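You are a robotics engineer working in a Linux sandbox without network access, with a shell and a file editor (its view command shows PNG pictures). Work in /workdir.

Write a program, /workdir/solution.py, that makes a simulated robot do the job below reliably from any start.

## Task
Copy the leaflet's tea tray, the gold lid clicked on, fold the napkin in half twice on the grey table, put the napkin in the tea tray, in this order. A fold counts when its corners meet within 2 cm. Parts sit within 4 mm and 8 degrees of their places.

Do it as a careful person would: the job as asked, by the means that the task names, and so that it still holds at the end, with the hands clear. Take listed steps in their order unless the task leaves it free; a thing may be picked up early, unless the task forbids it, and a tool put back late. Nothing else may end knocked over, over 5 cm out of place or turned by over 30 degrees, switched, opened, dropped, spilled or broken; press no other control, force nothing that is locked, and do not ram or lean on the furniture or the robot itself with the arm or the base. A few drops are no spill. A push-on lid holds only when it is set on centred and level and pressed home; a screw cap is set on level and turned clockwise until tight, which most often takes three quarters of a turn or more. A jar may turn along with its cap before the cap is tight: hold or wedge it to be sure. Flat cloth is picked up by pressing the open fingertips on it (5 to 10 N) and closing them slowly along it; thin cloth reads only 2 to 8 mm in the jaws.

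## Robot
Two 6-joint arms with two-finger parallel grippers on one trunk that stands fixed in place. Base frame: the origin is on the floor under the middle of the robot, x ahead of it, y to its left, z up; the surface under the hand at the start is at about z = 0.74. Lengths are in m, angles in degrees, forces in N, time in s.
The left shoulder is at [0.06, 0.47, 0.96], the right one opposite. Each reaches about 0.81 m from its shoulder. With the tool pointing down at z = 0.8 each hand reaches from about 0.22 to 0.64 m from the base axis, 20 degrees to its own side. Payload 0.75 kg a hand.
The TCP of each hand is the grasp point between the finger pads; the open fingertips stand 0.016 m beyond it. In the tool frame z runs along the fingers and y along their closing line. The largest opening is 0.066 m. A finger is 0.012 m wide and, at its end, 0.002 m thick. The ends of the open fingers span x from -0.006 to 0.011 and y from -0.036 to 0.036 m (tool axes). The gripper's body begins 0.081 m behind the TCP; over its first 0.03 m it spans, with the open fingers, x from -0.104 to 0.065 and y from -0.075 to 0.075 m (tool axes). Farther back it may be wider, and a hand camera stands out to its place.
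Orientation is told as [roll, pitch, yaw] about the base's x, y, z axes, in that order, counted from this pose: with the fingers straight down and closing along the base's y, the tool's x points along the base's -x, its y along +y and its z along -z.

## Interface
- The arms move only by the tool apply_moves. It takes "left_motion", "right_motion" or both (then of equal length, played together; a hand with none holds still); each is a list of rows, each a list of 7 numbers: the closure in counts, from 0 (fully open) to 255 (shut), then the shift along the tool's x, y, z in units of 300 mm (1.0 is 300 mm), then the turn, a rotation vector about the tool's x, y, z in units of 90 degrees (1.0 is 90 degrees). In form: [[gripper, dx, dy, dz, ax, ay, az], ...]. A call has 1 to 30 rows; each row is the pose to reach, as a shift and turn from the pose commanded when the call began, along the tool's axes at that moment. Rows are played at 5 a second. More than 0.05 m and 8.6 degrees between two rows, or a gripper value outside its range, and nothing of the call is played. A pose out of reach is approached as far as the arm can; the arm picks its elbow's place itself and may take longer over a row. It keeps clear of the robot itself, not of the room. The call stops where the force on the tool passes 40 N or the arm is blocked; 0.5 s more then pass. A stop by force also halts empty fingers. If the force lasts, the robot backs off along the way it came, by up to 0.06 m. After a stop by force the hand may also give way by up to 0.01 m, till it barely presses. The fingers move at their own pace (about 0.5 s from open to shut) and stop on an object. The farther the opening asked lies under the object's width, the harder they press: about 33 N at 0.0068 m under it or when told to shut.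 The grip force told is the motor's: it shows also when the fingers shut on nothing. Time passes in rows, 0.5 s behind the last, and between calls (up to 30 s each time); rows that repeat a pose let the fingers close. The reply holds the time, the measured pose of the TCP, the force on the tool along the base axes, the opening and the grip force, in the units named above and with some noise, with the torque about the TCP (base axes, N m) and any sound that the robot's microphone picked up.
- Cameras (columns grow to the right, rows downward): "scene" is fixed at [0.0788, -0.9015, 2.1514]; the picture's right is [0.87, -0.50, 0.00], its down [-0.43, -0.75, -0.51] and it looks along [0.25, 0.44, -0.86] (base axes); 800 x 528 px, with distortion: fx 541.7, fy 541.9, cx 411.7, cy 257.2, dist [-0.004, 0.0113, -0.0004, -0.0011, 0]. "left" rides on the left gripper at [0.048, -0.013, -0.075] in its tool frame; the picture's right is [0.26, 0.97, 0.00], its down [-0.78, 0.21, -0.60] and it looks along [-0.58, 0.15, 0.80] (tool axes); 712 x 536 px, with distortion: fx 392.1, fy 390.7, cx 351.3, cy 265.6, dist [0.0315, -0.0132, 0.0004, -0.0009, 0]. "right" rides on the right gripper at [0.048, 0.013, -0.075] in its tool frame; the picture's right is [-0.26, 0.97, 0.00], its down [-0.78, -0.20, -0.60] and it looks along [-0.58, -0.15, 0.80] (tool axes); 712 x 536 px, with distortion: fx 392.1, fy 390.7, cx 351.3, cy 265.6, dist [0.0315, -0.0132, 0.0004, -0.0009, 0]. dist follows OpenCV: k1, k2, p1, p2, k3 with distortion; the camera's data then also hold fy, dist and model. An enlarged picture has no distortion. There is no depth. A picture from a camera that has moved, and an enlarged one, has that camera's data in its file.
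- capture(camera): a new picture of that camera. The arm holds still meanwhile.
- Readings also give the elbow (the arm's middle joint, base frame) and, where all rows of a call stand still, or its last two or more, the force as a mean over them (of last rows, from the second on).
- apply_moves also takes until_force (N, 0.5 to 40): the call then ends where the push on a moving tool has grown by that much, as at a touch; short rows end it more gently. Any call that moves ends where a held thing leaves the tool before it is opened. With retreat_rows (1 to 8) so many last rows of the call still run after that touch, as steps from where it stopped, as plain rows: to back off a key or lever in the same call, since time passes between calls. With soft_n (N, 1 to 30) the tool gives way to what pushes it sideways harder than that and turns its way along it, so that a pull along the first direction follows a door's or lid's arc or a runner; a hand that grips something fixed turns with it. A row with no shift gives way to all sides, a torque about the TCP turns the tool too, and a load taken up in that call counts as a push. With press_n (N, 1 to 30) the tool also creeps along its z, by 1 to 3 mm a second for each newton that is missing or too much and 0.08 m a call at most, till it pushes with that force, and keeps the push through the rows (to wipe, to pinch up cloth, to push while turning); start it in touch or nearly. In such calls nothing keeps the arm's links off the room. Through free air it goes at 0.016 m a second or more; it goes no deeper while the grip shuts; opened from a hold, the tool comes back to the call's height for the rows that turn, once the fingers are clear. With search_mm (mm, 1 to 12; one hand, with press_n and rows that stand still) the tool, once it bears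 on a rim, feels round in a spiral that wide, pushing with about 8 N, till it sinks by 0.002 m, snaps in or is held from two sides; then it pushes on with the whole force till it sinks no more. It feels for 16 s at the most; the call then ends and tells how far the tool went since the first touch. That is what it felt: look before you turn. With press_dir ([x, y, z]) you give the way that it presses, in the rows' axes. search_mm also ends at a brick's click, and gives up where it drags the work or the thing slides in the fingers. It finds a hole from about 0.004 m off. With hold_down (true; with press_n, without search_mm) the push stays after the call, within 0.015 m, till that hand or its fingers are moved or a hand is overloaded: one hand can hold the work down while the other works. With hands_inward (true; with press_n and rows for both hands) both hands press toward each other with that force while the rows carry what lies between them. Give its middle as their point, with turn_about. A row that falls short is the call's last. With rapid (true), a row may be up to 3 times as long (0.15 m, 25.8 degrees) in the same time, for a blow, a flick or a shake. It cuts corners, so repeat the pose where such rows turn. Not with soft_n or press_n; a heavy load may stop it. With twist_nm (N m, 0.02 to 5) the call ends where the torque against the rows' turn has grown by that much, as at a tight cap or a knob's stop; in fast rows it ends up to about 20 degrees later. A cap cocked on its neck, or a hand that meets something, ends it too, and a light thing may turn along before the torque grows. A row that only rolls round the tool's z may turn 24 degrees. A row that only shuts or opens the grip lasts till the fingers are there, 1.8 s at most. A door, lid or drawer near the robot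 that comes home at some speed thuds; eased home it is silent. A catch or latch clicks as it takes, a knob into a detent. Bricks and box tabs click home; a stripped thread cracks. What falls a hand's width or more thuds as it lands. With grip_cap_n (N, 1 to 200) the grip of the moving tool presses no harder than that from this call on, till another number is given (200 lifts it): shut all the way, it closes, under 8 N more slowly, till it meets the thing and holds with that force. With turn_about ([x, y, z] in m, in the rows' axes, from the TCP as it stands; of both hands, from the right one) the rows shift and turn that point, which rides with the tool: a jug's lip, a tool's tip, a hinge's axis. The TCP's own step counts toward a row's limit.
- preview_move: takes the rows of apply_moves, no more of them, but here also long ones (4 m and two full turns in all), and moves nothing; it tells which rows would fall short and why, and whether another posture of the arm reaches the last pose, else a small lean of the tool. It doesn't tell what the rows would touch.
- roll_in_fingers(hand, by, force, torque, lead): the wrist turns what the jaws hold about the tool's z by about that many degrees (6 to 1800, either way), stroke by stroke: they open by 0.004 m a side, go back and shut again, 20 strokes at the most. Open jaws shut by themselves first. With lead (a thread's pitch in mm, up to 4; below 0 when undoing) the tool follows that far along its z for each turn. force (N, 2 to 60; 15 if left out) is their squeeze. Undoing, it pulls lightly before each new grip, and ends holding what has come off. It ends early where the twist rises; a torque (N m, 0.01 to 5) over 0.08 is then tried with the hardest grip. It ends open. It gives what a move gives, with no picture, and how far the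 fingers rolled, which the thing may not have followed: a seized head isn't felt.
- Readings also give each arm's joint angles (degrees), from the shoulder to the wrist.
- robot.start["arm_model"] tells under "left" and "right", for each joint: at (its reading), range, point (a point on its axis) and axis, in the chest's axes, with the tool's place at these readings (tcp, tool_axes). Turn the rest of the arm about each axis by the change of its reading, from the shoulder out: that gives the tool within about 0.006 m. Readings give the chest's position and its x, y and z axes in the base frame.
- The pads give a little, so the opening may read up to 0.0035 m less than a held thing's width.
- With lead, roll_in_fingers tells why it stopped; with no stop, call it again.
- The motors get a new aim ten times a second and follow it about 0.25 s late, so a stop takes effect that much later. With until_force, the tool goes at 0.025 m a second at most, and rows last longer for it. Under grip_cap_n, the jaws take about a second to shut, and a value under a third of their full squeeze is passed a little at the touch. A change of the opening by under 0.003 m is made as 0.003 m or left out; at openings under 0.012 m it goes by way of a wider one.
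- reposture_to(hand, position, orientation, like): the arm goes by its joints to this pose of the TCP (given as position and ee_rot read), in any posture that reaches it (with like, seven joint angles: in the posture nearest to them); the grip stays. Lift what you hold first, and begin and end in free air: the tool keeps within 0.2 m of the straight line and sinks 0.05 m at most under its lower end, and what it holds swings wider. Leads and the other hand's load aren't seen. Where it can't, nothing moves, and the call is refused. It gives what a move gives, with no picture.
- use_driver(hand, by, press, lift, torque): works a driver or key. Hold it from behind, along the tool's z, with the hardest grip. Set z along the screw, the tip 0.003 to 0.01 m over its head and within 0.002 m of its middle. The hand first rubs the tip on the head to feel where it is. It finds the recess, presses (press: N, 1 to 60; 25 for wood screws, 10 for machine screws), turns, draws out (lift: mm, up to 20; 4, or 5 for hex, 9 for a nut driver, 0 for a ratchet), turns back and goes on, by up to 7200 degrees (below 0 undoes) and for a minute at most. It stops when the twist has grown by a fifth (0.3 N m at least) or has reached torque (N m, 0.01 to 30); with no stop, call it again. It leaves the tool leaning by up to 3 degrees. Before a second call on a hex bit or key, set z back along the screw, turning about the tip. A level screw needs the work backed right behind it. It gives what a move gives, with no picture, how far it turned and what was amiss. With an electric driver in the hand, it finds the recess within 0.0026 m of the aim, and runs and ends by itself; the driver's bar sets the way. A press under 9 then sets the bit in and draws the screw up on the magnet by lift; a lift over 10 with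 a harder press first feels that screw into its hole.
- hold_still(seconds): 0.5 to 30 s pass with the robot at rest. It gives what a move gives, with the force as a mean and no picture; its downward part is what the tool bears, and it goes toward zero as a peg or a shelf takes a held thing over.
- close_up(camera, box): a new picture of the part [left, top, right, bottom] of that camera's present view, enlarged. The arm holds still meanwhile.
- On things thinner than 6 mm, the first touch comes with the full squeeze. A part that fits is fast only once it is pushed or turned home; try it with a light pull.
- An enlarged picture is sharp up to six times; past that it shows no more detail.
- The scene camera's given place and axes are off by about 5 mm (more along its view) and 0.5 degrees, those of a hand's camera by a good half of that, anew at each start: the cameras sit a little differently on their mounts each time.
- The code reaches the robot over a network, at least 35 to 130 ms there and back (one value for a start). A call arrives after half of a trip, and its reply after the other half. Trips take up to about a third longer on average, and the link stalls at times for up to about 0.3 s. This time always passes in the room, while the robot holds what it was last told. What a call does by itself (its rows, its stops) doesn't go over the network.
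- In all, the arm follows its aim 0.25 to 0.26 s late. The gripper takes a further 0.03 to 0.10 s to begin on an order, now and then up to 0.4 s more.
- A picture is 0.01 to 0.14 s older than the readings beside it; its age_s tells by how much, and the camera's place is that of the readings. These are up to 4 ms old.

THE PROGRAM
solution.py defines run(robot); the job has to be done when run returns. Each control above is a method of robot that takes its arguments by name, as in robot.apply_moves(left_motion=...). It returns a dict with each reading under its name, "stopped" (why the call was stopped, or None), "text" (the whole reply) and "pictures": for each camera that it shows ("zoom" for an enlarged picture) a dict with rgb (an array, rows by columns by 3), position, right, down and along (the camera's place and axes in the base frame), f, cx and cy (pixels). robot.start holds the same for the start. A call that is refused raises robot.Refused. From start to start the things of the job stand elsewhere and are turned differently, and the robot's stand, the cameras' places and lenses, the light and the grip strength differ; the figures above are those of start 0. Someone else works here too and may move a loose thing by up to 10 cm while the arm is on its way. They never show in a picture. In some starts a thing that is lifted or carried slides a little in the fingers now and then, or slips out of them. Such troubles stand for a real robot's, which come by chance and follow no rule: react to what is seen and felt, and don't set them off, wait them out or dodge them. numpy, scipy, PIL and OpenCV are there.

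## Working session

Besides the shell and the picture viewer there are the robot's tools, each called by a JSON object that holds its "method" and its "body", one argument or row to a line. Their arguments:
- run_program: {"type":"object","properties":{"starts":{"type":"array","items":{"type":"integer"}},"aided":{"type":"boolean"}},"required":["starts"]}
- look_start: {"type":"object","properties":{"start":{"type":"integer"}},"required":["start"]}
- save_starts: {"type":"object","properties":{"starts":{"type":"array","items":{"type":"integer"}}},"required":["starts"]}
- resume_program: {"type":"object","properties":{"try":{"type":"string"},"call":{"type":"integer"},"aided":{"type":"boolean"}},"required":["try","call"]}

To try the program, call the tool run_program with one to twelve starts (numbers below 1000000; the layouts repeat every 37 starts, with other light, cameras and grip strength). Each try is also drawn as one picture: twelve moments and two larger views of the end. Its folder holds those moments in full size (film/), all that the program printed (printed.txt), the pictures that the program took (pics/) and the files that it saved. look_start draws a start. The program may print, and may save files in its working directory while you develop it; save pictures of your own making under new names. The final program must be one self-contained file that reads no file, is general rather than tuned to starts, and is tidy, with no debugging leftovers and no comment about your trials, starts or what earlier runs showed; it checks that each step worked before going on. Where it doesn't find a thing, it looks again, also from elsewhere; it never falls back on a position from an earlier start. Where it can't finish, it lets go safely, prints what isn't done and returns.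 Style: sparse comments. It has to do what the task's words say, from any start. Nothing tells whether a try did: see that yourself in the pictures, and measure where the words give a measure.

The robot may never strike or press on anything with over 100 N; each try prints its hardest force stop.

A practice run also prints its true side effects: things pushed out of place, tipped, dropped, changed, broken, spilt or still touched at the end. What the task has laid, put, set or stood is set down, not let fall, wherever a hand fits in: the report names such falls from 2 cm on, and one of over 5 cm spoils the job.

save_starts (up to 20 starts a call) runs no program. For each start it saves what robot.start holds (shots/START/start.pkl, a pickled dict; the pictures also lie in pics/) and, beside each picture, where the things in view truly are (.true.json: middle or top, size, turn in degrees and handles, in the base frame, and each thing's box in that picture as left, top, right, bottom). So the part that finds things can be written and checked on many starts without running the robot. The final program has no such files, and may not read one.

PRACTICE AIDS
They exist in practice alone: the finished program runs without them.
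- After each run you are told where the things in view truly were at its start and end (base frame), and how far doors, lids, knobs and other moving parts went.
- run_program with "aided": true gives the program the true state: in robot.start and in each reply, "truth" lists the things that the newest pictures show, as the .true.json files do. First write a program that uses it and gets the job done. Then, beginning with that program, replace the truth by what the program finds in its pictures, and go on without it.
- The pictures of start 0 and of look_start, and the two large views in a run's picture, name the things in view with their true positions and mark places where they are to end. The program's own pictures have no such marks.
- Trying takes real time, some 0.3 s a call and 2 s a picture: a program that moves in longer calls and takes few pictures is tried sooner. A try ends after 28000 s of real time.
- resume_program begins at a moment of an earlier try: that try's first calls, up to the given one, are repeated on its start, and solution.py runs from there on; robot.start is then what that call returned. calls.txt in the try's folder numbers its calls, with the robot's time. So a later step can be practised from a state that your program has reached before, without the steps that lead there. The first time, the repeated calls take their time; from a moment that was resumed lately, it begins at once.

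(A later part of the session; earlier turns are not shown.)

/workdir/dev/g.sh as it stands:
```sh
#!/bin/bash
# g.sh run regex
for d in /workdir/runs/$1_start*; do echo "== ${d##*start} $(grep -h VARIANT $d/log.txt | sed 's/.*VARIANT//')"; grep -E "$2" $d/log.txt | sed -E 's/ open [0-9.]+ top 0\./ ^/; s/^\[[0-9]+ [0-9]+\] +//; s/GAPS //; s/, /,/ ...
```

{"method": "run_program", "body": {
  "starts": [12,49,86,123,160,197,234,271,308,345,382,419],
  "aided": true
}}

```text
start 12: the program ran to its end; ended at 186 s after 86 calls; force stops 0; side effects: none; picture: runs/040_start12/film.png
truly, at the start (base frame, m): small tea cup middle [0.302, 0.528, 0.767], turned -171.0 degrees; small tea cup middle [0.642, 0.343, 0.767], turned 64.0 degrees; honey pot middle [0.728, 0.306, 0.777], turned -121.0 degrees; honey pot lid middle [0.284, 0.393, 0.754], turned 155.0 degrees; tea caddy middle [0.428, 0.483, 0.773], turned 168.0 degrees; tea strainer middle [0.464, 0.576, 0.754], turned -94.0 degrees; caddy lid middle [0.5, 0.399, 0.748], turned -68.0 degrees; napkin middle [0.458, 0.088, 0.74], its own corners [[0.283, 0.267, 0.741], [0.283, -0.077, 0.741], [0.624, -0.084, 0.741], [0.625, 0.26, 0.741]], 100% lying open; grey table top [0.585, 0.06, 0.74], turned -90.0 degrees; tea tray top [0.396, -0.285, 0.746], turned -90.0 degrees; tea tray middle [0.44, -0.285, 0.749], turned -90.0 degrees
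truly, at the end (base frame, m): small tea cup middle [0.302, 0.528, 0.767], turned -171.0 degrees; small tea cup middle [0.642, 0.343, 0.767], turned 64.0 degrees; honey pot middle [0.728, 0.306, 0.777], turned -121.0 degrees; honey pot lid middle [0.284, 0.393, 0.754], turned 155.0 degrees; tea caddy middle [0.428, 0.483, 0.773], turned 168.0 degrees; tea strainer middle [0.464, 0.576, 0.754], turned -94.0 degrees; caddy lid middle [0.5, 0.399, 0.748], turned -68.0 degrees; napkin middle [0.393, -0.302, 0.751], its own corners [[0.314, -0.222, 0.749], [0.316, -0.221, 0.747], [0.323, -0.204, 0.747], [0.325, -0.215, 0.748]], 27% lying open; grey table top [0.585, 0.06, 0.74], turned -90.0 degrees; tea tray top [0.396, -0.285, 0.746], turned -90.0 degrees; tea tray middle [0.44, -0.285, 0.749], turned -90.0 degrees

start 49: the program ran to its end; ended at 189 s after 94 calls; force stops 0; side effects: none; picture: runs/040_start49/film.png
truly, at the start (base frame, m): small tea cup middle [0.302, 0.528, 0.767], turned -171.0 degrees; small tea cup middle [0.642, 0.343, 0.767], turned 64.0 degrees; honey pot middle [0.728, 0.306, 0.777], turned -121.0 degrees; honey pot lid middle [0.284, 0.393, 0.754], turned 155.0 degrees; tea caddy middle [0.428, 0.483, 0.773], turned 168.0 degrees; tea strainer middle [0.464, 0.576, 0.754], turned -94.0 degrees; caddy lid middle [0.5, 0.399, 0.748], turned -68.0 degrees; napkin middle [0.458, 0.088, 0.74], its own corners [[0.283, 0.267, 0.741], [0.283, -0.077, 0.741], [0.624, -0.084, 0.741], [0.625, 0.26, 0.741]], 100% lying open; grey table top [0.585, 0.06, 0.74], turned -90.0 degrees; tea tray top [0.396, -0.285, 0.746], turned -90.0 degrees; tea tray middle [0.44, -0.285, 0.749], turned -90.0 degrees
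truly, at the end (base frame, m): small tea cup middle [0.302, 0.528, 0.767], turned -171.0 degrees; small tea cup middle [0.642, 0.343, 0.767], turned 64.0 degrees; honey pot middle [0.728, 0.306, 0.777], turned -121.0 degrees; honey pot lid middle [0.284, 0.393, 0.754], turned 155.0 degrees; tea caddy middle [0.428, 0.483, 0.773], turned 168.0 degrees; tea strainer middle [0.464, 0.576, 0.754], turned -94.0 degrees; caddy lid middle [0.5, 0.399, 0.748], turned -68.0 degrees; napkin middle [0.387, -0.302, 0.75], its own corners [[0.289, -0.231, 0.748], [0.307, -0.229, 0.747], [0.307, -0.223, 0.748], [0.298, -0.23, 0.748]], 27% lying open; grey table top [0.585, 0.06, 0.74], turned -90.0 degrees; tea tray middle [0.44, -0.285, 0.749], turned -90.0 degrees

start 86: the program ran to its end; ended at 195 s after 99 calls; force stops 0; side effects: none; picture: runs/040_start86/film.png
truly, at the start (base frame, m): small tea cup middle [0.302, 0.528, 0.767], turned -171.0 degrees; small tea cup middle [0.642, 0.343, 0.767], turned 64.0 degrees; honey pot middle [0.728, 0.306, 0.777], turned -121.0 degrees; honey pot lid middle [0.284, 0.393, 0.754], turned 155.0 degrees; tea caddy middle [0.428, 0.484, 0.773], turned 168.0 degrees; tea strainer middle [0.464, 0.576, 0.754], turned -94.0 degrees; caddy lid middle [0.5, 0.4, 0.748], turned -68.0 degrees; napkin middle [0.458, 0.088, 0.74], its own corners [[0.283, 0.267, 0.741], [0.283, -0.076, 0.741], [0.624, -0.083, 0.741], [0.624, 0.26, 0.741]], 100% lying open; grey table top [0.585, 0.06, 0.74], turned -90.0 degrees; tea tray top [0.397, -0.285, 0.746], turned -90.0 degrees; tea tray middle [0.44, -0.285, 0.749], turned -90.0 degrees
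truly, at the end (base frame, m): small tea cup middle [0.302, 0.528, 0.767], turned -171.0 degrees; small tea cup middle [0.642, 0.343, 0.767], turned 64.0 degrees; honey pot middle [0.728, 0.306, 0.777], turned -121.0 degrees; honey pot lid middle [0.284, 0.393, 0.754], turned 155.0 degrees; tea caddy middle [0.428, 0.484, 0.773], turned 168.0 degrees; tea strainer middle [0.464, 0.576, 0.754], turned -94.0 degrees; caddy lid middle [0.5, 0.4, 0.748], turned -68.0 degrees; napkin middle [0.398, -0.312, 0.753], its own corners [[0.323, -0.22, 0.747], [0.331, -0.226, 0.747], [0.346, -0.214, 0.747], [0.343, -0.216, 0.748]], 26% lying open; grey table top [0.585, 0.06, 0.74], turned -90.0 degrees; tea tray top [0.397, -0.285, 0.746], turned -90.0 degrees; tea tray middle [0.44, -0.285, 0.749], turned -90.0 degrees

start 123: the program ran to its end; ended at 194 s after 101 calls; force stops 0; side effects: none; picture: runs/040_start123/film.png
truly, at the start (base frame, m): small tea cup middle [0.302, 0.528, 0.767], turned -171.0 degrees; small tea cup middle [0.642, 0.343, 0.767], turned 64.0 degrees; honey pot middle [0.728, 0.306, 0.777], turned -121.0 degrees; honey pot lid middle [0.284, 0.393, 0.754], turned 155.0 degrees; tea caddy middle [0.428, 0.483, 0.773], turned 168.0 degrees; tea strainer middle [0.464, 0.576, 0.754], turned -94.0 degrees; caddy lid middle [0.5, 0.399, 0.748], turned -68.0 degrees; napkin middle [0.458, 0.088, 0.74], its own corners [[0.283, 0.267, 0.741], [0.283, -0.077, 0.741], [0.624, -0.084, 0.741], [0.625, 0.26, 0.741]], 100% lying open; grey table top [0.585, 0.06, 0.74], turned -90.0 degrees; tea tray top [0.396, -0.285, 0.746], turned -90.0 degrees; tea tray middle [0.44, -0.285, 0.749], turned -90.0 degrees
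truly, at the end (base frame, m): small tea cup middle [0.302, 0.528, 0.767], turned -171.0 degrees; small tea cup middle [0.642, 0.343, 0.767], turned 64.0 degrees; honey pot middle [0.728, 0.306, 0.777], turned -121.0 degrees; honey pot lid middle [0.284, 0.393, 0.754], turned 155.0 degrees; tea caddy middle [0.428, 0.483, 0.773], turned 168.0 degrees; tea strainer middle [0.464, 0.576, 0.754], turned -94.0 degrees; caddy lid middle [0.5, 0.399, 0.748], turned -68.0 degrees; napkin middle [0.395, -0.305, 0.751], its own corners [[0.307, -0.229, 0.749], [0.322, -0.225, 0.747], [0.31, -0.221, 0.747], [0.318, -0.222, 0.749]], 26% lying open; grey table top [0.585, 0.06, 0.74], turned -90.0 degrees; tea tray middle [0.44, -0.285, 0.749], turned -90.0 degrees

start 160: the program ran to its end; ended at 193 s after 93 calls; force stops 0; side effects: none; picture: runs/040_start160/film.png
truly, at the start (base frame, m): small tea cup middle [0.302, 0.528, 0.767], turned -171.0 degrees; small tea cup middle [0.642, 0.343, 0.767], turned 64.0 degrees; honey pot middle [0.728, 0.306, 0.777], turned -121.0 degrees; honey pot lid middle [0.284, 0.393, 0.754], turned 155.0 degrees; tea caddy middle [0.428, 0.484, 0.773], turned 168.0 degrees; tea strainer middle [0.464, 0.576, 0.754], turned -94.0 degrees; caddy lid middle [0.5, 0.4, 0.748], turned -68.0 degrees; napkin middle [0.458, 0.088, 0.74], its own corners [[0.283, 0.267, 0.741], [0.283, -0.076, 0.741], [0.624, -0.083, 0.741], [0.624, 0.26, 0.741]], 100% lying open; grey table top [0.585, 0.06, 0.74], turned -90.0 degrees; tea tray top [0.397, -0.285, 0.746], turned -90.0 degrees; tea tray middle [0.44, -0.285, 0.749], turned -90.0 degrees
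truly, at the end (base frame, m): small tea cup middle [0.302, 0.528, 0.767], turned -171.0 degrees; small tea cup middle [0.642, 0.343, 0.767], turned 64.0 degrees; honey pot middle [0.728, 0.306, 0.777], turned -121.0 degrees; honey pot lid middle [0.284, 0.393, 0.754], turned 155.0 degrees; tea caddy middle [0.428, 0.484, 0.773], turned 168.0 degrees; tea strainer middle [0.464, 0.576, 0.754], turned -94.0 degrees; caddy lid middle [0.5, 0.4, 0.748], turned -68.0 degrees; napkin middle [0.396, -0.3, 0.751], its own corners [[0.303, -0.232, 0.747], [0.316, -0.223, 0.747], [0.325, -0.208, 0.747], [0.326, -0.214, 0.748]], 27% lying open; grey table top [0.585, 0.06, 0.74], turned -90.0 degrees; tea tray top [0.397, -0.285, 0.746], turned -90.0 degrees; tea tray middle [0.44, -0.285, 0.749], turned -90.0 degrees

start 197: the program ran to its end; ended at 184 s after 89 calls; force stops 0; side effects: none; picture: runs/040_start197/film.png
truly, at the start (base frame, m): small tea cup middle [0.302, 0.528, 0.767], turned -171.0 degrees; small tea cup middle [0.642, 0.343, 0.767], turned 64.0 degrees; honey pot middle [0.728, 0.306, 0.777], turned -121.0 degrees; honey pot lid middle [0.284, 0.393, 0.754], turned 155.0 degrees; tea caddy middle [0.428, 0.484, 0.773], turned 168.0 degrees; tea strainer middle [0.464, 0.576, 0.754], turned -94.0 degrees; caddy lid middle [0.5, 0.4, 0.748], turned -68.0 degrees; napkin middle [0.458, 0.088, 0.74], its own corners [[0.283, 0.267, 0.741], [0.283, -0.076, 0.741], [0.624, -0.083, 0.741], [0.624, 0.26, 0.741]], 100% lying open; grey table top [0.585, 0.06, 0.74], turned -90.0 degrees; tea tray top [0.397, -0.285, 0.746], turned -90.0 degrees; tea tray middle [0.44, -0.285, 0.749], turned -90.0 degrees
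truly, at the end (base frame, m): small tea cup middle [0.302, 0.528, 0.767], turned -171.0 degrees; small tea cup middle [0.642, 0.343, 0.767], turned 64.0 degrees; honey pot middle [0.728, 0.306, 0.777], turned -121.0 degrees; honey pot lid middle [0.284, 0.393, 0.754], turned 155.0 degrees; tea caddy middle [0.428, 0.484, 0.773], turned 168.0 degrees; tea strainer middle [0.464, 0.576, 0.754], turned -94.0 degrees; caddy lid middle [0.5, 0.4, 0.748], turned -68.0 degrees; napkin middle [0.398, -0.301, 0.752], its own corners [[0.31, -0.216, 0.748], [0.303, -0.258, 0.747], [0.316, -0.224, 0.747], [0.315, -0.222, 0.747]], 25% lying open; grey table top [0.585, 0.06, 0.74], turned -90.0 degrees; tea tray top [0.397, -0.285, 0.746], turned -90.0 degrees; tea tray middle [0.44, -0.285, 0.749], turned -90.0 degrees

start 234: the program ran to its end; ended at 205 s after 109 calls; force stops 0; side effects: none; picture: runs/040_start234/film.png
truly, at the start (base frame, m): small tea cup middle [0.302, 0.528, 0.767], turned -171.0 degrees; small tea cup middle [0.642, 0.343, 0.767], turned 64.0 degrees; honey pot middle [0.728, 0.306, 0.777], turned -121.0 degrees; honey pot lid middle [0.284, 0.393, 0.754], turned 155.0 degrees; tea caddy middle [0.428, 0.483, 0.773], turned 168.0 degrees; tea strainer middle [0.464, 0.576, 0.754], turned -94.0 degrees; caddy lid middle [0.5, 0.399, 0.748], turned -68.0 degrees; napkin middle [0.458, 0.088, 0.74], its own corners [[0.283, 0.267, 0.741], [0.283, -0.077, 0.741], [0.624, -0.084, 0.741], [0.625, 0.26, 0.741]], 100% lying open; grey table top [0.585, 0.06, 0.74], turned -90.0 degrees; tea tray top [0.396, -0.285, 0.746], turned -90.0 degrees; tea tray middle [0.44, -0.285, 0.749], turned -90.0 degrees
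truly, at the end (base frame, m): small tea cup middle [0.302, 0.528, 0.767], turned -171.0 degrees; small tea cup middle [0.642, 0.343, 0.767], turned 64.0 degrees; honey pot middle [0.728, 0.306, 0.777], turned -121.0 degrees; honey pot lid middle [0.284, 0.393, 0.754], turned 155.0 degrees; tea caddy middle [0.428, 0.483, 0.773], turned 168.0 degrees; caddy lid middle [0.5, 0.399, 0.748], turned -68.0 degrees; napkin middle [0.386, -0.298, 0.752], its own corners [[0.289, -0.23, 0.747], [0.317, -0.216, 0.747], [0.316, -0.229, 0.748], [0.291, -0.224, 0.747]], 26% lying open; grey table top [0.585, 0.06, 0.74], turned -90.0 degrees; tea tray top [0.396, -0.285, 0.746], turned -90.0 degrees; tea tray middle [0.44, -0.285, 0.749], turned -90.0 degrees

start 271: the program ran to its end; ended at 188 s after 91 calls; force stops 0; side effects: none; picture: runs/040_start271/film.png
truly, at the start (base frame, m): small tea cup middle [0.302, 0.528, 0.767], turned -171.0 degrees; small tea cup middle [0.642, 0.343, 0.767], turned 64.0 degrees; honey pot middle [0.728, 0.306, 0.777], turned -121.0 degrees; honey pot lid middle [0.284, 0.393, 0.754], turned 155.0 degrees; tea caddy middle [0.428, 0.483, 0.773], turned 168.0 degrees; tea strainer middle [0.464, 0.576, 0.754], turned -94.0 degrees; caddy lid middle [0.5, 0.399, 0.748], turned -68.0 degrees; napkin middle [0.458, 0.088, 0.74], its own corners [[0.283, 0.267, 0.741], [0.283, -0.077, 0.741], [0.624, -0.084, 0.741], [0.625, 0.26, 0.741]], 100% lying open; grey table top [0.585, 0.06, 0.74], turned -90.0 degrees; tea tray top [0.396, -0.285, 0.746], turned -90.0 degrees; tea tray middle [0.44, -0.285, 0.749], turned -90.0 degrees
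truly, at the end (base frame, m): small tea cup middle [0.302, 0.528, 0.767], turned -171.0 degrees; small tea cup middle [0.642, 0.343, 0.767], turned 64.0 degrees; honey pot middle [0.728, 0.306, 0.777], turned -121.0 degrees; honey pot lid middle [0.284, 0.393, 0.754], turned 155.0 degrees; tea caddy middle [0.428, 0.483, 0.773], turned 168.0 degrees; tea strainer middle [0.464, 0.576, 0.754], turned -94.0 degrees; caddy lid middle [0.5, 0.399, 0.748], turned -68.0 degrees; napkin middle [0.392, -0.312, 0.75], its own corners [[0.287, -0.245, 0.747], [0.32, -0.235, 0.747], [0.32, -0.235, 0.748], [0.303, -0.233, 0.747]], 28% lying open; grey table top [0.585, 0.06, 0.74], turned -90.0 degrees; tea tray top [0.396, -0.285, 0.746], turned -90.0 degrees; tea tray middle [0.44, -0.285, 0.749], turned -90.0 degrees

start 308: the program ran to its end; ended at 188 s after 98 calls; force stops 0; side effects: none; picture: runs/040_start308/film.png
truly, at the start (base frame, m): small tea cup middle [0.302, 0.528, 0.767], turned -171.0 degrees; small tea cup middle [0.642, 0.343, 0.767], turned 64.0 degrees; honey pot middle [0.728, 0.306, 0.777], turned -121.0 degrees; tea caddy middle [0.428, 0.483, 0.773], turned 168.0 degrees; tea strainer middle [0.464, 0.576, 0.754], turned -94.0 degrees; caddy lid middle [0.5, 0.399, 0.748], turned -68.0 degrees; napkin middle [0.458, 0.088, 0.74], its own corners [[0.283, 0.267, 0.741], [0.283, -0.077, 0.741], [0.624, -0.084, 0.741], [0.625, 0.26, 0.741]], 100% lying open; grey table top [0.585, 0.06, 0.74], turned -90.0 degrees; tea tray top [0.396, -0.285, 0.746], turned -90.0 degrees
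truly, at the end (base frame, m): small tea cup middle [0.302, 0.528, 0.767], turned -171.0 degrees; small tea cup middle [0.642, 0.343, 0.767], turned 64.0 degrees; honey pot middle [0.728, 0.306, 0.777], turned -121.0 degrees; honey pot lid middle [0.284, 0.393, 0.754], turned 155.0 degrees; tea caddy middle [0.428, 0.483, 0.773], turned 168.0 degrees; tea strainer middle [0.464, 0.576, 0.754], turned -94.0 degrees; caddy lid middle [0.5, 0.399, 0.748], turned -68.0 degrees; napkin middle [0.385, -0.302, 0.749], its own corners [[0.278, -0.242, 0.764], [0.304, -0.23, 0.747], [0.309, -0.227, 0.747], [0.29, -0.231, 0.747]], 28% lying open; grey table top [0.585, 0.06, 0.74], turned -90.0 degrees; tea tray middle [0.44, -0.285, 0.749], turned -90.0 degrees

start 345: the program ran to its end; ended at 202 s after 93 calls; force stops 0; side effects: none; picture: runs/040_start345/film.png
truly, at the start (base frame, m): small tea cup middle [0.302, 0.528, 0.767], turned -171.0 degrees; small tea cup middle [0.642, 0.343, 0.767], turned 64.0 degrees; honey pot middle [0.728, 0.306, 0.777], turned -121.0 degrees; honey pot lid middle [0.284, 0.393, 0.754], turned 155.0 degrees; tea caddy middle [0.428, 0.483, 0.773], turned 168.0 degrees; tea strainer middle [0.464, 0.576, 0.754], turned -94.0 degrees; caddy lid middle [0.5, 0.399, 0.748], turned -68.0 degrees; napkin middle [0.458, 0.088, 0.74], its own corners [[0.283, 0.267, 0.741], [0.283, -0.077, 0.741], [0.624, -0.084, 0.741], [0.625, 0.26, 0.741]], 100% lying open; grey table top [0.585, 0.06, 0.74], turned -90.0 degrees; tea tray top [0.396, -0.285, 0.746], turned -90.0 degrees
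truly, at the end (base frame, m): small tea cup middle [0.302, 0.528, 0.767], turned -171.0 degrees; small tea cup middle [0.642, 0.343, 0.767], turned 64.0 degrees; honey pot middle [0.728, 0.306, 0.777], turned -121.0 degrees; honey pot lid middle [0.284, 0.393, 0.754], turned 155.0 degrees; tea caddy middle [0.428, 0.483, 0.773], turned 168.0 degrees; tea strainer middle [0.464, 0.576, 0.754], turned -94.0 degrees; caddy lid middle [0.5, 0.399, 0.748], turned -68.0 degrees; napkin middle [0.382, -0.29, 0.75], its own corners [[0.28, -0.233, 0.764], [0.302, -0.217, 0.747], [0.295, -0.216, 0.748], [0.29, -0.222, 0.748]], 27% lying open; grey table top [0.585, 0.06, 0.74], turned -90.0 degrees; tea tray middle [0.44, -0.285, 0.749], turned -90.0 degrees

start 382: the program ran to its end; ended at 190 s after 92 calls; force stops 0; side effects: none; picture: runs/040_start382/film.png
truly, at the start (base frame, m): small tea cup middle [0.302, 0.528, 0.767], turned -171.0 degrees; small tea cup middle [0.642, 0.343, 0.767], turned 64.0 degrees; honey pot middle [0.728, 0.306, 0.777], turned -121.0 degrees; honey pot lid middle [0.284, 0.393, 0.754], turned 155.0 degrees; tea caddy middle [0.428, 0.483, 0.773], turned 168.0 degrees; tea strainer middle [0.464, 0.576, 0.754], turned -94.0 degrees; caddy lid middle [0.5, 0.399, 0.748], turned -68.0 degrees; napkin middle [0.458, 0.088, 0.74], its own corners [[0.283, 0.267, 0.741], [0.283, -0.077, 0.741], [0.624, -0.084, 0.741], [0.625, 0.26, 0.741]], 100% lying open; grey table top [0.585, 0.06, 0.74], turned -90.0 degrees; tea tray top [0.396, -0.285, 0.746], turned -90.0 degrees; tea tray middle [0.44, -0.285, 0.749], turned -90.0 degrees
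truly, at the end (base frame, m): small tea cup middle [0.302, 0.528, 0.767], turned -171.0 degrees; small tea cup middle [0.642, 0.343, 0.767], turned 64.0 degrees; honey pot middle [0.728, 0.306, 0.777], turned -121.0 degrees; honey pot lid middle [0.284, 0.393, 0.754], turned 155.0 degrees; tea caddy middle [0.428, 0.483, 0.773], turned 168.0 degrees; tea strainer middle [0.464, 0.576, 0.754], turned -94.0 degrees; caddy lid middle [0.5, 0.399, 0.748], turned -68.0 degrees; napkin middle [0.396, -0.289, 0.75], its own corners [[0.298, -0.224, 0.747], [0.308, -0.231, 0.747], [0.317, -0.205, 0.747], [0.316, -0.204, 0.748]], 28% lying open; grey table top [0.585, 0.06, 0.74], turned -90.0 degrees; tea tray middle [0.44, -0.285, 0.749], turned -90.0 degrees

start 419: the program ran to its end; ended at 208 s after 102 calls; force stops 0; side effects: none; picture: runs/040_start419/film.png
truly, at the start (base frame, m): small tea cup middle [0.302, 0.528, 0.767], turned -171.0 degrees; small tea cup middle [0.642, 0.343, 0.767], turned 64.0 degrees; honey pot middle [0.728, 0.306, 0.777], turned -121.0 degrees; honey pot lid middle [0.284, 0.393, 0.754], turned 155.0 degrees; tea caddy middle [0.428, 0.483, 0.773], turned 168.0 degrees; tea strainer middle [0.464, 0.576, 0.754], turned -94.0 degrees; caddy lid middle [0.5, 0.399, 0.748], turned -68.0 degrees; napkin middle [0.458, 0.088, 0.74], its own corners [[0.283, 0.267, 0.741], [0.283, -0.077, 0.741], [0.624, -0.084, 0.741], [0.625, 0.26, 0.741]], 100% lying open; grey table top [0.585, 0.06, 0.74], turned -90.0 degrees; tea tray top [0.396, -0.285, 0.746], turned -90.0 degrees; tea tray middle [0.44, -0.285, 0.749], turned -90.0 degrees
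truly, at the end (base frame, m): small tea cup middle [0.302, 0.528, 0.767], turned -171.0 degrees; small tea cup middle [0.642, 0.343, 0.767], turned 64.0 degrees; honey pot middle [0.728, 0.306, 0.777], turned -121.0 degrees; honey pot lid middle [0.284, 0.393, 0.754], turned 155.0 degrees; tea caddy middle [0.428, 0.483, 0.773], turned 168.0 degrees; tea strainer middle [0.464, 0.576, 0.754], turned -94.0 degrees; caddy lid middle [0.5, 0.399, 0.748], turned -68.0 degrees; napkin middle [0.426, -0.311, 0.757], its own corners [[0.489, -0.232, 0.753], [0.493, -0.217, 0.747], [0.512, -0.222, 0.76], [0.494, -0.283, 0.781]], 25% lying open; grey table top [0.585, 0.06, 0.74], turned -90.0 degrees; tea tray top [0.396, -0.285, 0.746], turned -90.0 degrees; tea tray middle [0.44, -0.285, 0.749], turned -90.0 degrees; tea tray leaflet middle [0.783, -0.22, 0.873], turned -79.0 degrees
```

```bash
cd /workdir; dev/g.sh 040 "FOLD 1|inset|  open|hang0|FOLD 2|PINCH 3|3 pinched|3 lifted|3 drawn|3 laid|END G|STOP" 130
```

```text
== 12  (3.5, 3, 42, 2, 0, (15, 30))
FOLD 1 [[6,-6,0],[6,-7,0],[-16,-343,0],[-16,-344,0]] ^755
inset 4.2 5 yaw 4
open [0.0038,0.0043] [[0.2,-1.3],[2,2.9]]
2 hang0 [[5,-9,1],[8,5,-16],[-5,-52,16],[-2,-38,-1]] ^944
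open [0.0017,0.0017] 0
FOLD 2 [[8,-4,0],[5,27,0],[0,-32,0],[-3,-1,0]] ^771
PINCH 3 0.0046 inner moved [3.6 0.2]
3 pinched [[9,0,-1],[6,25,0],[0,-26,-1],[-3,-1,0]] ^786
3 lifted [[10,2,-1],[8,22,0],[1,-16,-2],[-1,4,-1]] ^82
3 drawn [[11,7,-2],[8,23,0],[3,-7,-3],[0,9,-1]] ^811
3 laid [[13,11,-2],[7,18,0],[4,6,-3],[-2,13,-1]] ^787
END [[11,7,-1],[7,17,0],[2,1,-2],[-2,11,-1]] ^774
== 123  (3.5, 4, 30, 6, 0, (0, 10))
FOLD 1 [[5,-7,0],[6,-6,0],[-7,-344,0],[-6,-343,0]] ^755
inset 5.4 4.2 yaw 4
inset 4.2 2.8 yaw 3
call 63 STOPPED stopped in row 9 (left hand): the held thing left the tool; the commanded pose is now the measured one
open [0.0018,0.0015] [[1.4,-1.9],[0.9,1.3]]
2 hang0 [[6,-2,0],[-3,20,-15],[18,-65,11],[9,-43,-4]] ^946
open [0.0018,0.0015] 0
FOLD 2 [[8,-4,-1],[-11,7,0],[13,-10,-2],[-6,1,-1]] ^777
PINCH 3 0.0064 inner moved [3.9 4.8]
3 pinched [[10,-1,-1],[-12,6,0],[15,-7,-2],[-7,0,-1]] ^775
3 lifted [[8,-2,-1],[-12,6,0],[14,-7,-2],[-6,1,-1]] ^803
3 drawn [[9,0,-1],[-13,5,0],[15,-5,-2],[-7,0,-1]] ^803
3 laid [[9,1,-1],[-12,5,0],[13,-3,-2],[-8,1,-1]] ^782
END [[11,7,0],[-12,4,0],[15,4,-2],[-8,1,-2]] ^777
== 160  (4.5, 4, 42, 6, 0, (0, 10))
FOLD 1 [[5,-7,0],[5,-6,0],[-6,-344,0],[-6,-343,0]] ^755
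inset 5.8 4.6 yaw 4
call 55 STOPPED stopped in row 6 (left hand): the held thing left the tool; the commanded pose is now the measured one
open [0.0068,0.0043] [[1.3,-2.2],[2.1,1.3]]
2 hang0 [[12,0,-7],[7,0,-15],[9,-35,5],[4,-35,-3]] ^949
open [0.0018,0.0025] 0
FOLD 2 [[15,2,-1],[10,18,0],[12,-16,-1],[7,0,0]] ^766
PINCH 3 0.0058 inner moved [5.9 3.2]
3 pinched [[15,7,0],[10,22,0],[12,-15,-1],[7,0,-1]] ^789
3 lifted [[20,11,1],[10,21,0],[12,-7,0],[2,3,-1]] ^803
3 drawn [[22,13,1],[10,20,0],[14,-3,0],[2,4,-1]] ^806
3 laid [[23,14,1],[9,15,0],[13,5,0],[-1,6,-1]] ^79
END [[23,18,1],[9,15,0],[13,9,0],[-1,6,-1]] ^785
== 197  (5.5, 4, 42, 2, 0, (0, 10))
FOLD 1 [[2,-7,-1],[6,-8,0],[-11,-343,-1],[-7,-344,0]] ^754
inset 5.4 6.2 yaw 4
open [0.0068,0.004] [[0.1,-0.9],[2.6,2.6]]
2 hang0 [[-9,-1,15],[18,22,-18],[-20,-29,33],[7,-6,0]] ^947
open [0.0019,0.0019] 0
FOLD 2 [[-9,-21,0],[22,43,0],[-32,-66,0],[-1,-2,0]] ^772
PINCH 3 0.0053 inner moved [ 5.  -0.6]
3 pinched [[-4,-18,0],[17,40,0],[-21,-60,0],[0,-2,0]] ^777
3 lifted [[-1,-14,0],[17,40,0],[-18,-57,0],[0,-3,0]] ^809
3 drawn [[0,-14,0],[12,41,0],[-11,-57,0],[1,-2,0]] ^819
3 laid [[5,-8,-1],[13,35,0],[-7,-44,-1],[1,-1,0]] ^798
END [[5,-6,-1],[13,34,0],[-7,-42,-1],[1,-2,0]] ^777
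== 234  (3.5, 3, 50, 2, 0, (0, 10))
FOLD 1 [[8,-5,0],[5,-5,0],[-19,-343,0],[-22,-343,0]] ^755
inset 0.2 0 yaw 4
inset 5.4 6.2 yaw 3.8
inset 0.2 -0.2 yaw 4.5
call 69 STOPPED stopped in row 4 (right hand): the held thing left the tool; the commanded pose is now the measured one
call 71 STOPPED stopped in row 3 (left hand): the held thing left the tool; the commanded pose is now the measured one
open [0.0077,0.0053] [[2.7,0.4],[-4.3,3.1]]
2 hang0 [[5,-2,-2],[2,0,1],[30,-18,0],[27,-16,3]] ^945
open [0.0019,0.0014] 0
FOLD 2 [[4,-5,0],[-4,-1,0],[33,-13,0],[25,-9,0]] ^763
PINCH 3 0.0048 inner moved [ 6.4 -0.5]
3 pinched [[3,1,0],[-3,0,0],[32,-6,0],[26,-7,0]] ^786
3 lifted [[3,5,0],[-3,-5,0],[31,3,0],[25,-7,0]] ^813
3 drawn [[2,6,0],[-1,-7,0],[30,10,0],[27,-3,0]] ^827
3 laid [[2,6,0],[-1,-13,1],[28,15,0],[25,-4,1]] ^806
END [[2,6,0],[-1,-13,1],[28,14,0],[25,-5,1]] ^776
== 271  (4.5, 3, 30, 2, -20, (0, 10))
FOLD 1 [[7,-6,0],[6,-6,0],[-12,-343,0],[-13,-343,0]] ^755
inset 5.4 5.8 yaw 4
call 53 STOPPED stopped in row 7 (left hand): the held thing left the tool; the commanded pose is now the measured one
open [0.007,0.0036] [[2.6,-1.4],[3.7,4.2]]
2 hang0 [[7,-1,1],[2,11,2],[27,-37,-1],[22,-25,0]] ^947
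open [0.0017,0.0017] 0
FOLD 2 [[7,-7,0],[-3,0,1],[29,-26,-1],[19,-19,0]] ^781
PINCH 3 0.0053 inner moved [5.2 1. ]
3 pinched [[14,1,0],[-1,1,1],[34,-18,-1],[19,-18,0]] ^785
3 lifted [[15,0,0],[0,2,0],[34,-13,0],[19,-11,0]] ^818
3 drawn [[14,4,0],[-1,1,0],[36,-4,0],[21,-7,0]] ^81
3 laid [[14,6,0],[0,0,0],[32,5,0],[18,-1,0]] ^793
END [[16,12,0],[0,0,1],[33,10,0],[17,-2,1]] ^782
== 308  (5.5, 3, 30, 2, 0, (0, 10))
FOLD 1 [[3,-7,-1],[8,-8,0],[-10,-343,-1],[-5,-344,0]] ^755
inset 3.8 5.4 yaw 4
inset 5.8 5.8 yaw 5.4
open [0.0022,0.0036] [[1.2,-1.2],[3.4,2.1]]
2 hang0 [[13,-1,-2],[12,8,-11],[11,-15,10],[10,-6,1]] ^945
open [0.0018,0.0018] 0
FOLD 2 [[12,-3,0],[4,4,0],[30,-10,0],[22,-3,0]] ^761
PINCH 3 0.0094 inner moved [6.2 1.9]
3 pinched [[13,4,0],[4,4,0],[31,-3,0],[22,-3,0]] ^764
3 lifted [[15,5,0],[5,5,0],[30,-1,0],[20,-1,0]] ^797
3 drawn [[15,7,0],[4,5,0],[31,4,0],[20,2,0]] ^805
3 laid [[12,12,-17],[4,3,0],[27,13,-17],[19,4,0]] ^791
END [[12,11,-17],[5,3,0],[26,12,-17],[19,4,0]] ^766
== 345  (3.5, 4, 42, 2, -20, (0, 10))
FOLD 1 [[6,-7,0],[9,-8,0],[-8,-343,0],[-5,-344,0]] ^755
inset 4.2 3.8 yaw 4
open [0.0063,0.0032] [[0.1,-0.3],[2.6,2.5]]
2 hang0 [[6,-1,-1],[-8,3,-1],[17,-42,-1],[3,-38,-1]] ^946
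open [0.0018,0.0022] 0
FOLD 2 [[6,-3,-1],[-6,11,0],[18,-14,-2],[6,0,-1]] ^767
PINCH 3 0.0116 inner moved [5.8 2.3]
3 pinched [[9,2,-1],[-6,10,0],[22,-4,-2],[7,4,-1]] ^771
3 lifted [[10,1,0],[-6,9,0],[24,-2,-1],[8,6,-1]] ^793
3 drawn [[11,2,0],[-8,7,0],[25,2,-1],[6,7,-1]] ^801
3 laid [[8,5,-14],[-7,1,1],[20,11,-15],[5,7,0]] ^78
END [[10,11,-16],[-7,1,1],[22,16,-17],[5,6,0]] ^769
== 382  (4.5, 4, 42, 2, 0, (-10, 0))
FOLD 1 [[1,-8,-1],[6,-8,0],[-9,-344,-1],[-4,-344,0]] ^754
inset 5 4.6 yaw 4
call 54 STOPPED stopped in row 6 (left hand): the held thing left the tool; the commanded pose is now the measured one
open [0.0078,0.002] [[0.8,-2.6],[3.9,0.4]]
2 hang0 [[7,-16,3],[13,13,-14],[-3,-35,17],[3,-6,0]] ^946
open [0.002,0.002] 0
FOLD 2 [[7,-8,0],[14,33,0],[-7,-42,-1],[0,-1,-1]] ^769
PINCH 3 0.0076 inner moved [5.7 1.5]
3 pinched [[10,-4,0],[11,34,0],[-1,-39,-1],[0,-1,-1]] ^773
3 lifted [[18,13,1],[11,30,0],[7,-18,0],[0,-1,-1]] ^804
3 drawn [[17,15,1],[9,30,0],[8,-16,0],[0,-1,-1]] ^815
3 laid [[18,20,1],[9,26,0],[10,-7,0],[1,-1,-1]] ^798
END [[18,20,1],[9,26,0],[10,-7,0],[1,-1,-1]] ^775
== 419  (4.5, 3, 42, 2, 15, (0, 10))
FOLD 1 [[79,-16,0],[12,8,0],[-1,-344,0],[-68,-320,0]] ^759
inset 7.4 2.2 yaw 4
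inset 3.8 4.6 yaw -0.5
call 62 STOPPED stopped in row 6 (left hand): the held thing left the tool; the commanded pose is now the measured one
call 64 STOPPED stopped in row 3 (left hand): the held thing left the tool; the commanded pose is now the measured one
open [0.0083,0] [[2.6,-1.6],[2.8,0]]
2 hang0 [[44,-26,0],[16,10,0],[5,-126,0],[-23,-90,0]] ^937
open [0.0014,0] 0
FOLD 2 [[33,-48,16],[8,19,1],[16,-99,-19],[-9,-32,-34]] ^8
PINCH 3 0.0067 inner moved [11.5 -5.1]
3 pinched [[33,-49,21],[6,19,1],[22,-90,-17],[-5,-22,-37]] ^799
3 lifted [[15,-38,41],[6,19,0],[19,-85,-12],[10,-28,-53]] ^805
3 drawn [[-4,-52,35],[17,11,0],[-40,-75,-13],[-19,-12,-48]] ^808
3 laid [[-7,-46,29],[19,-6,12],[6,14,-9],[32,54,-26]] ^797
END [[5,-51,28],[19,-5,13],[4,15,-6],[18,61,-21]] ^8
== 49  (4.5, 3, 30, 2, 0, (15, 30))
FOLD 1 [[2,-7,-1],[5,-8,0],[-11,-343,-1],[-8,-344,0]] ^755
inset 4.6 1.8 yaw 4
inset 3 5.4 yaw 1.6
open [0.0066,0.007] [[2.3,-0.6],[1.4,4.1]]
2 hang0 [[2,-1,1],[-4,3,-2],[18,-57,-1],[12,-53,-4]] ^943
open [0.0018,0.0018] 0
FOLD 2 [[6,-5,-1],[-1,8,0],[19,-12,-1],[12,1,0]] ^763
PINCH 3 0.0031 inner moved [ 2.5 -1.6]
3 pinched [[8,-3,-1],[-1,7,0],[21,-8,-1],[12,2,0]] ^776
3 lifted [[8,-2,-1],[-2,6,0],[21,-5,-1],[11,3,0]] ^798
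3 drawn [[8,0,-1],[-2,6,0],[21,-2,-1],[11,4,0]] ^804
3 laid [[9,1,0],[0,6,1],[18,2,-1],[9,7,0]] ^778
END [[9,1,0],[0,6,1],[18,2,-1],[9,7,0]] ^773
== 86  (5.5, 3, 42, 2, -20, (15, 30))
FOLD 1 [[5,-8,-1],[8,-7,0],[-11,-344,-1],[-8,-343,0]] ^755
inset 7.8 7.4 yaw 4
inset 4.2 5.4 yaw 3.7
call 61 STOPPED stopped in row 7 (left hand): the held thing left the tool; the commanded pose is now the measured one
open [0.0061,0.0024] [[0.2,-2.3],[1.6,2.8]]
2 hang0 [[13,0,-7],[6,-2,-19],[13,-28,9],[6,-30,-3]] ^949
open [0.0017,0.0024] 0
FOLD 2 [[17,3,0],[9,24,0],[15,-21,0],[7,0,0]] ^766
PINCH 3 0.0027 inner moved [3.5 0.8]
3 pinched [[19,6,-1],[12,22,0],[14,-15,-1],[7,1,0]] ^782
3 lifted [[20,4,0],[13,16,0],[13,-11,0],[6,1,0]] ^811
3 drawn [[20,5,0],[14,14,0],[12,-6,0],[6,3,0]] ^816
3 laid [[21,5,0],[15,10,0],[10,-2,-1],[4,3,-1]] ^797
END [[20,4,1],[15,12,0],[8,-6,0],[3,2,-1]] ^777
```

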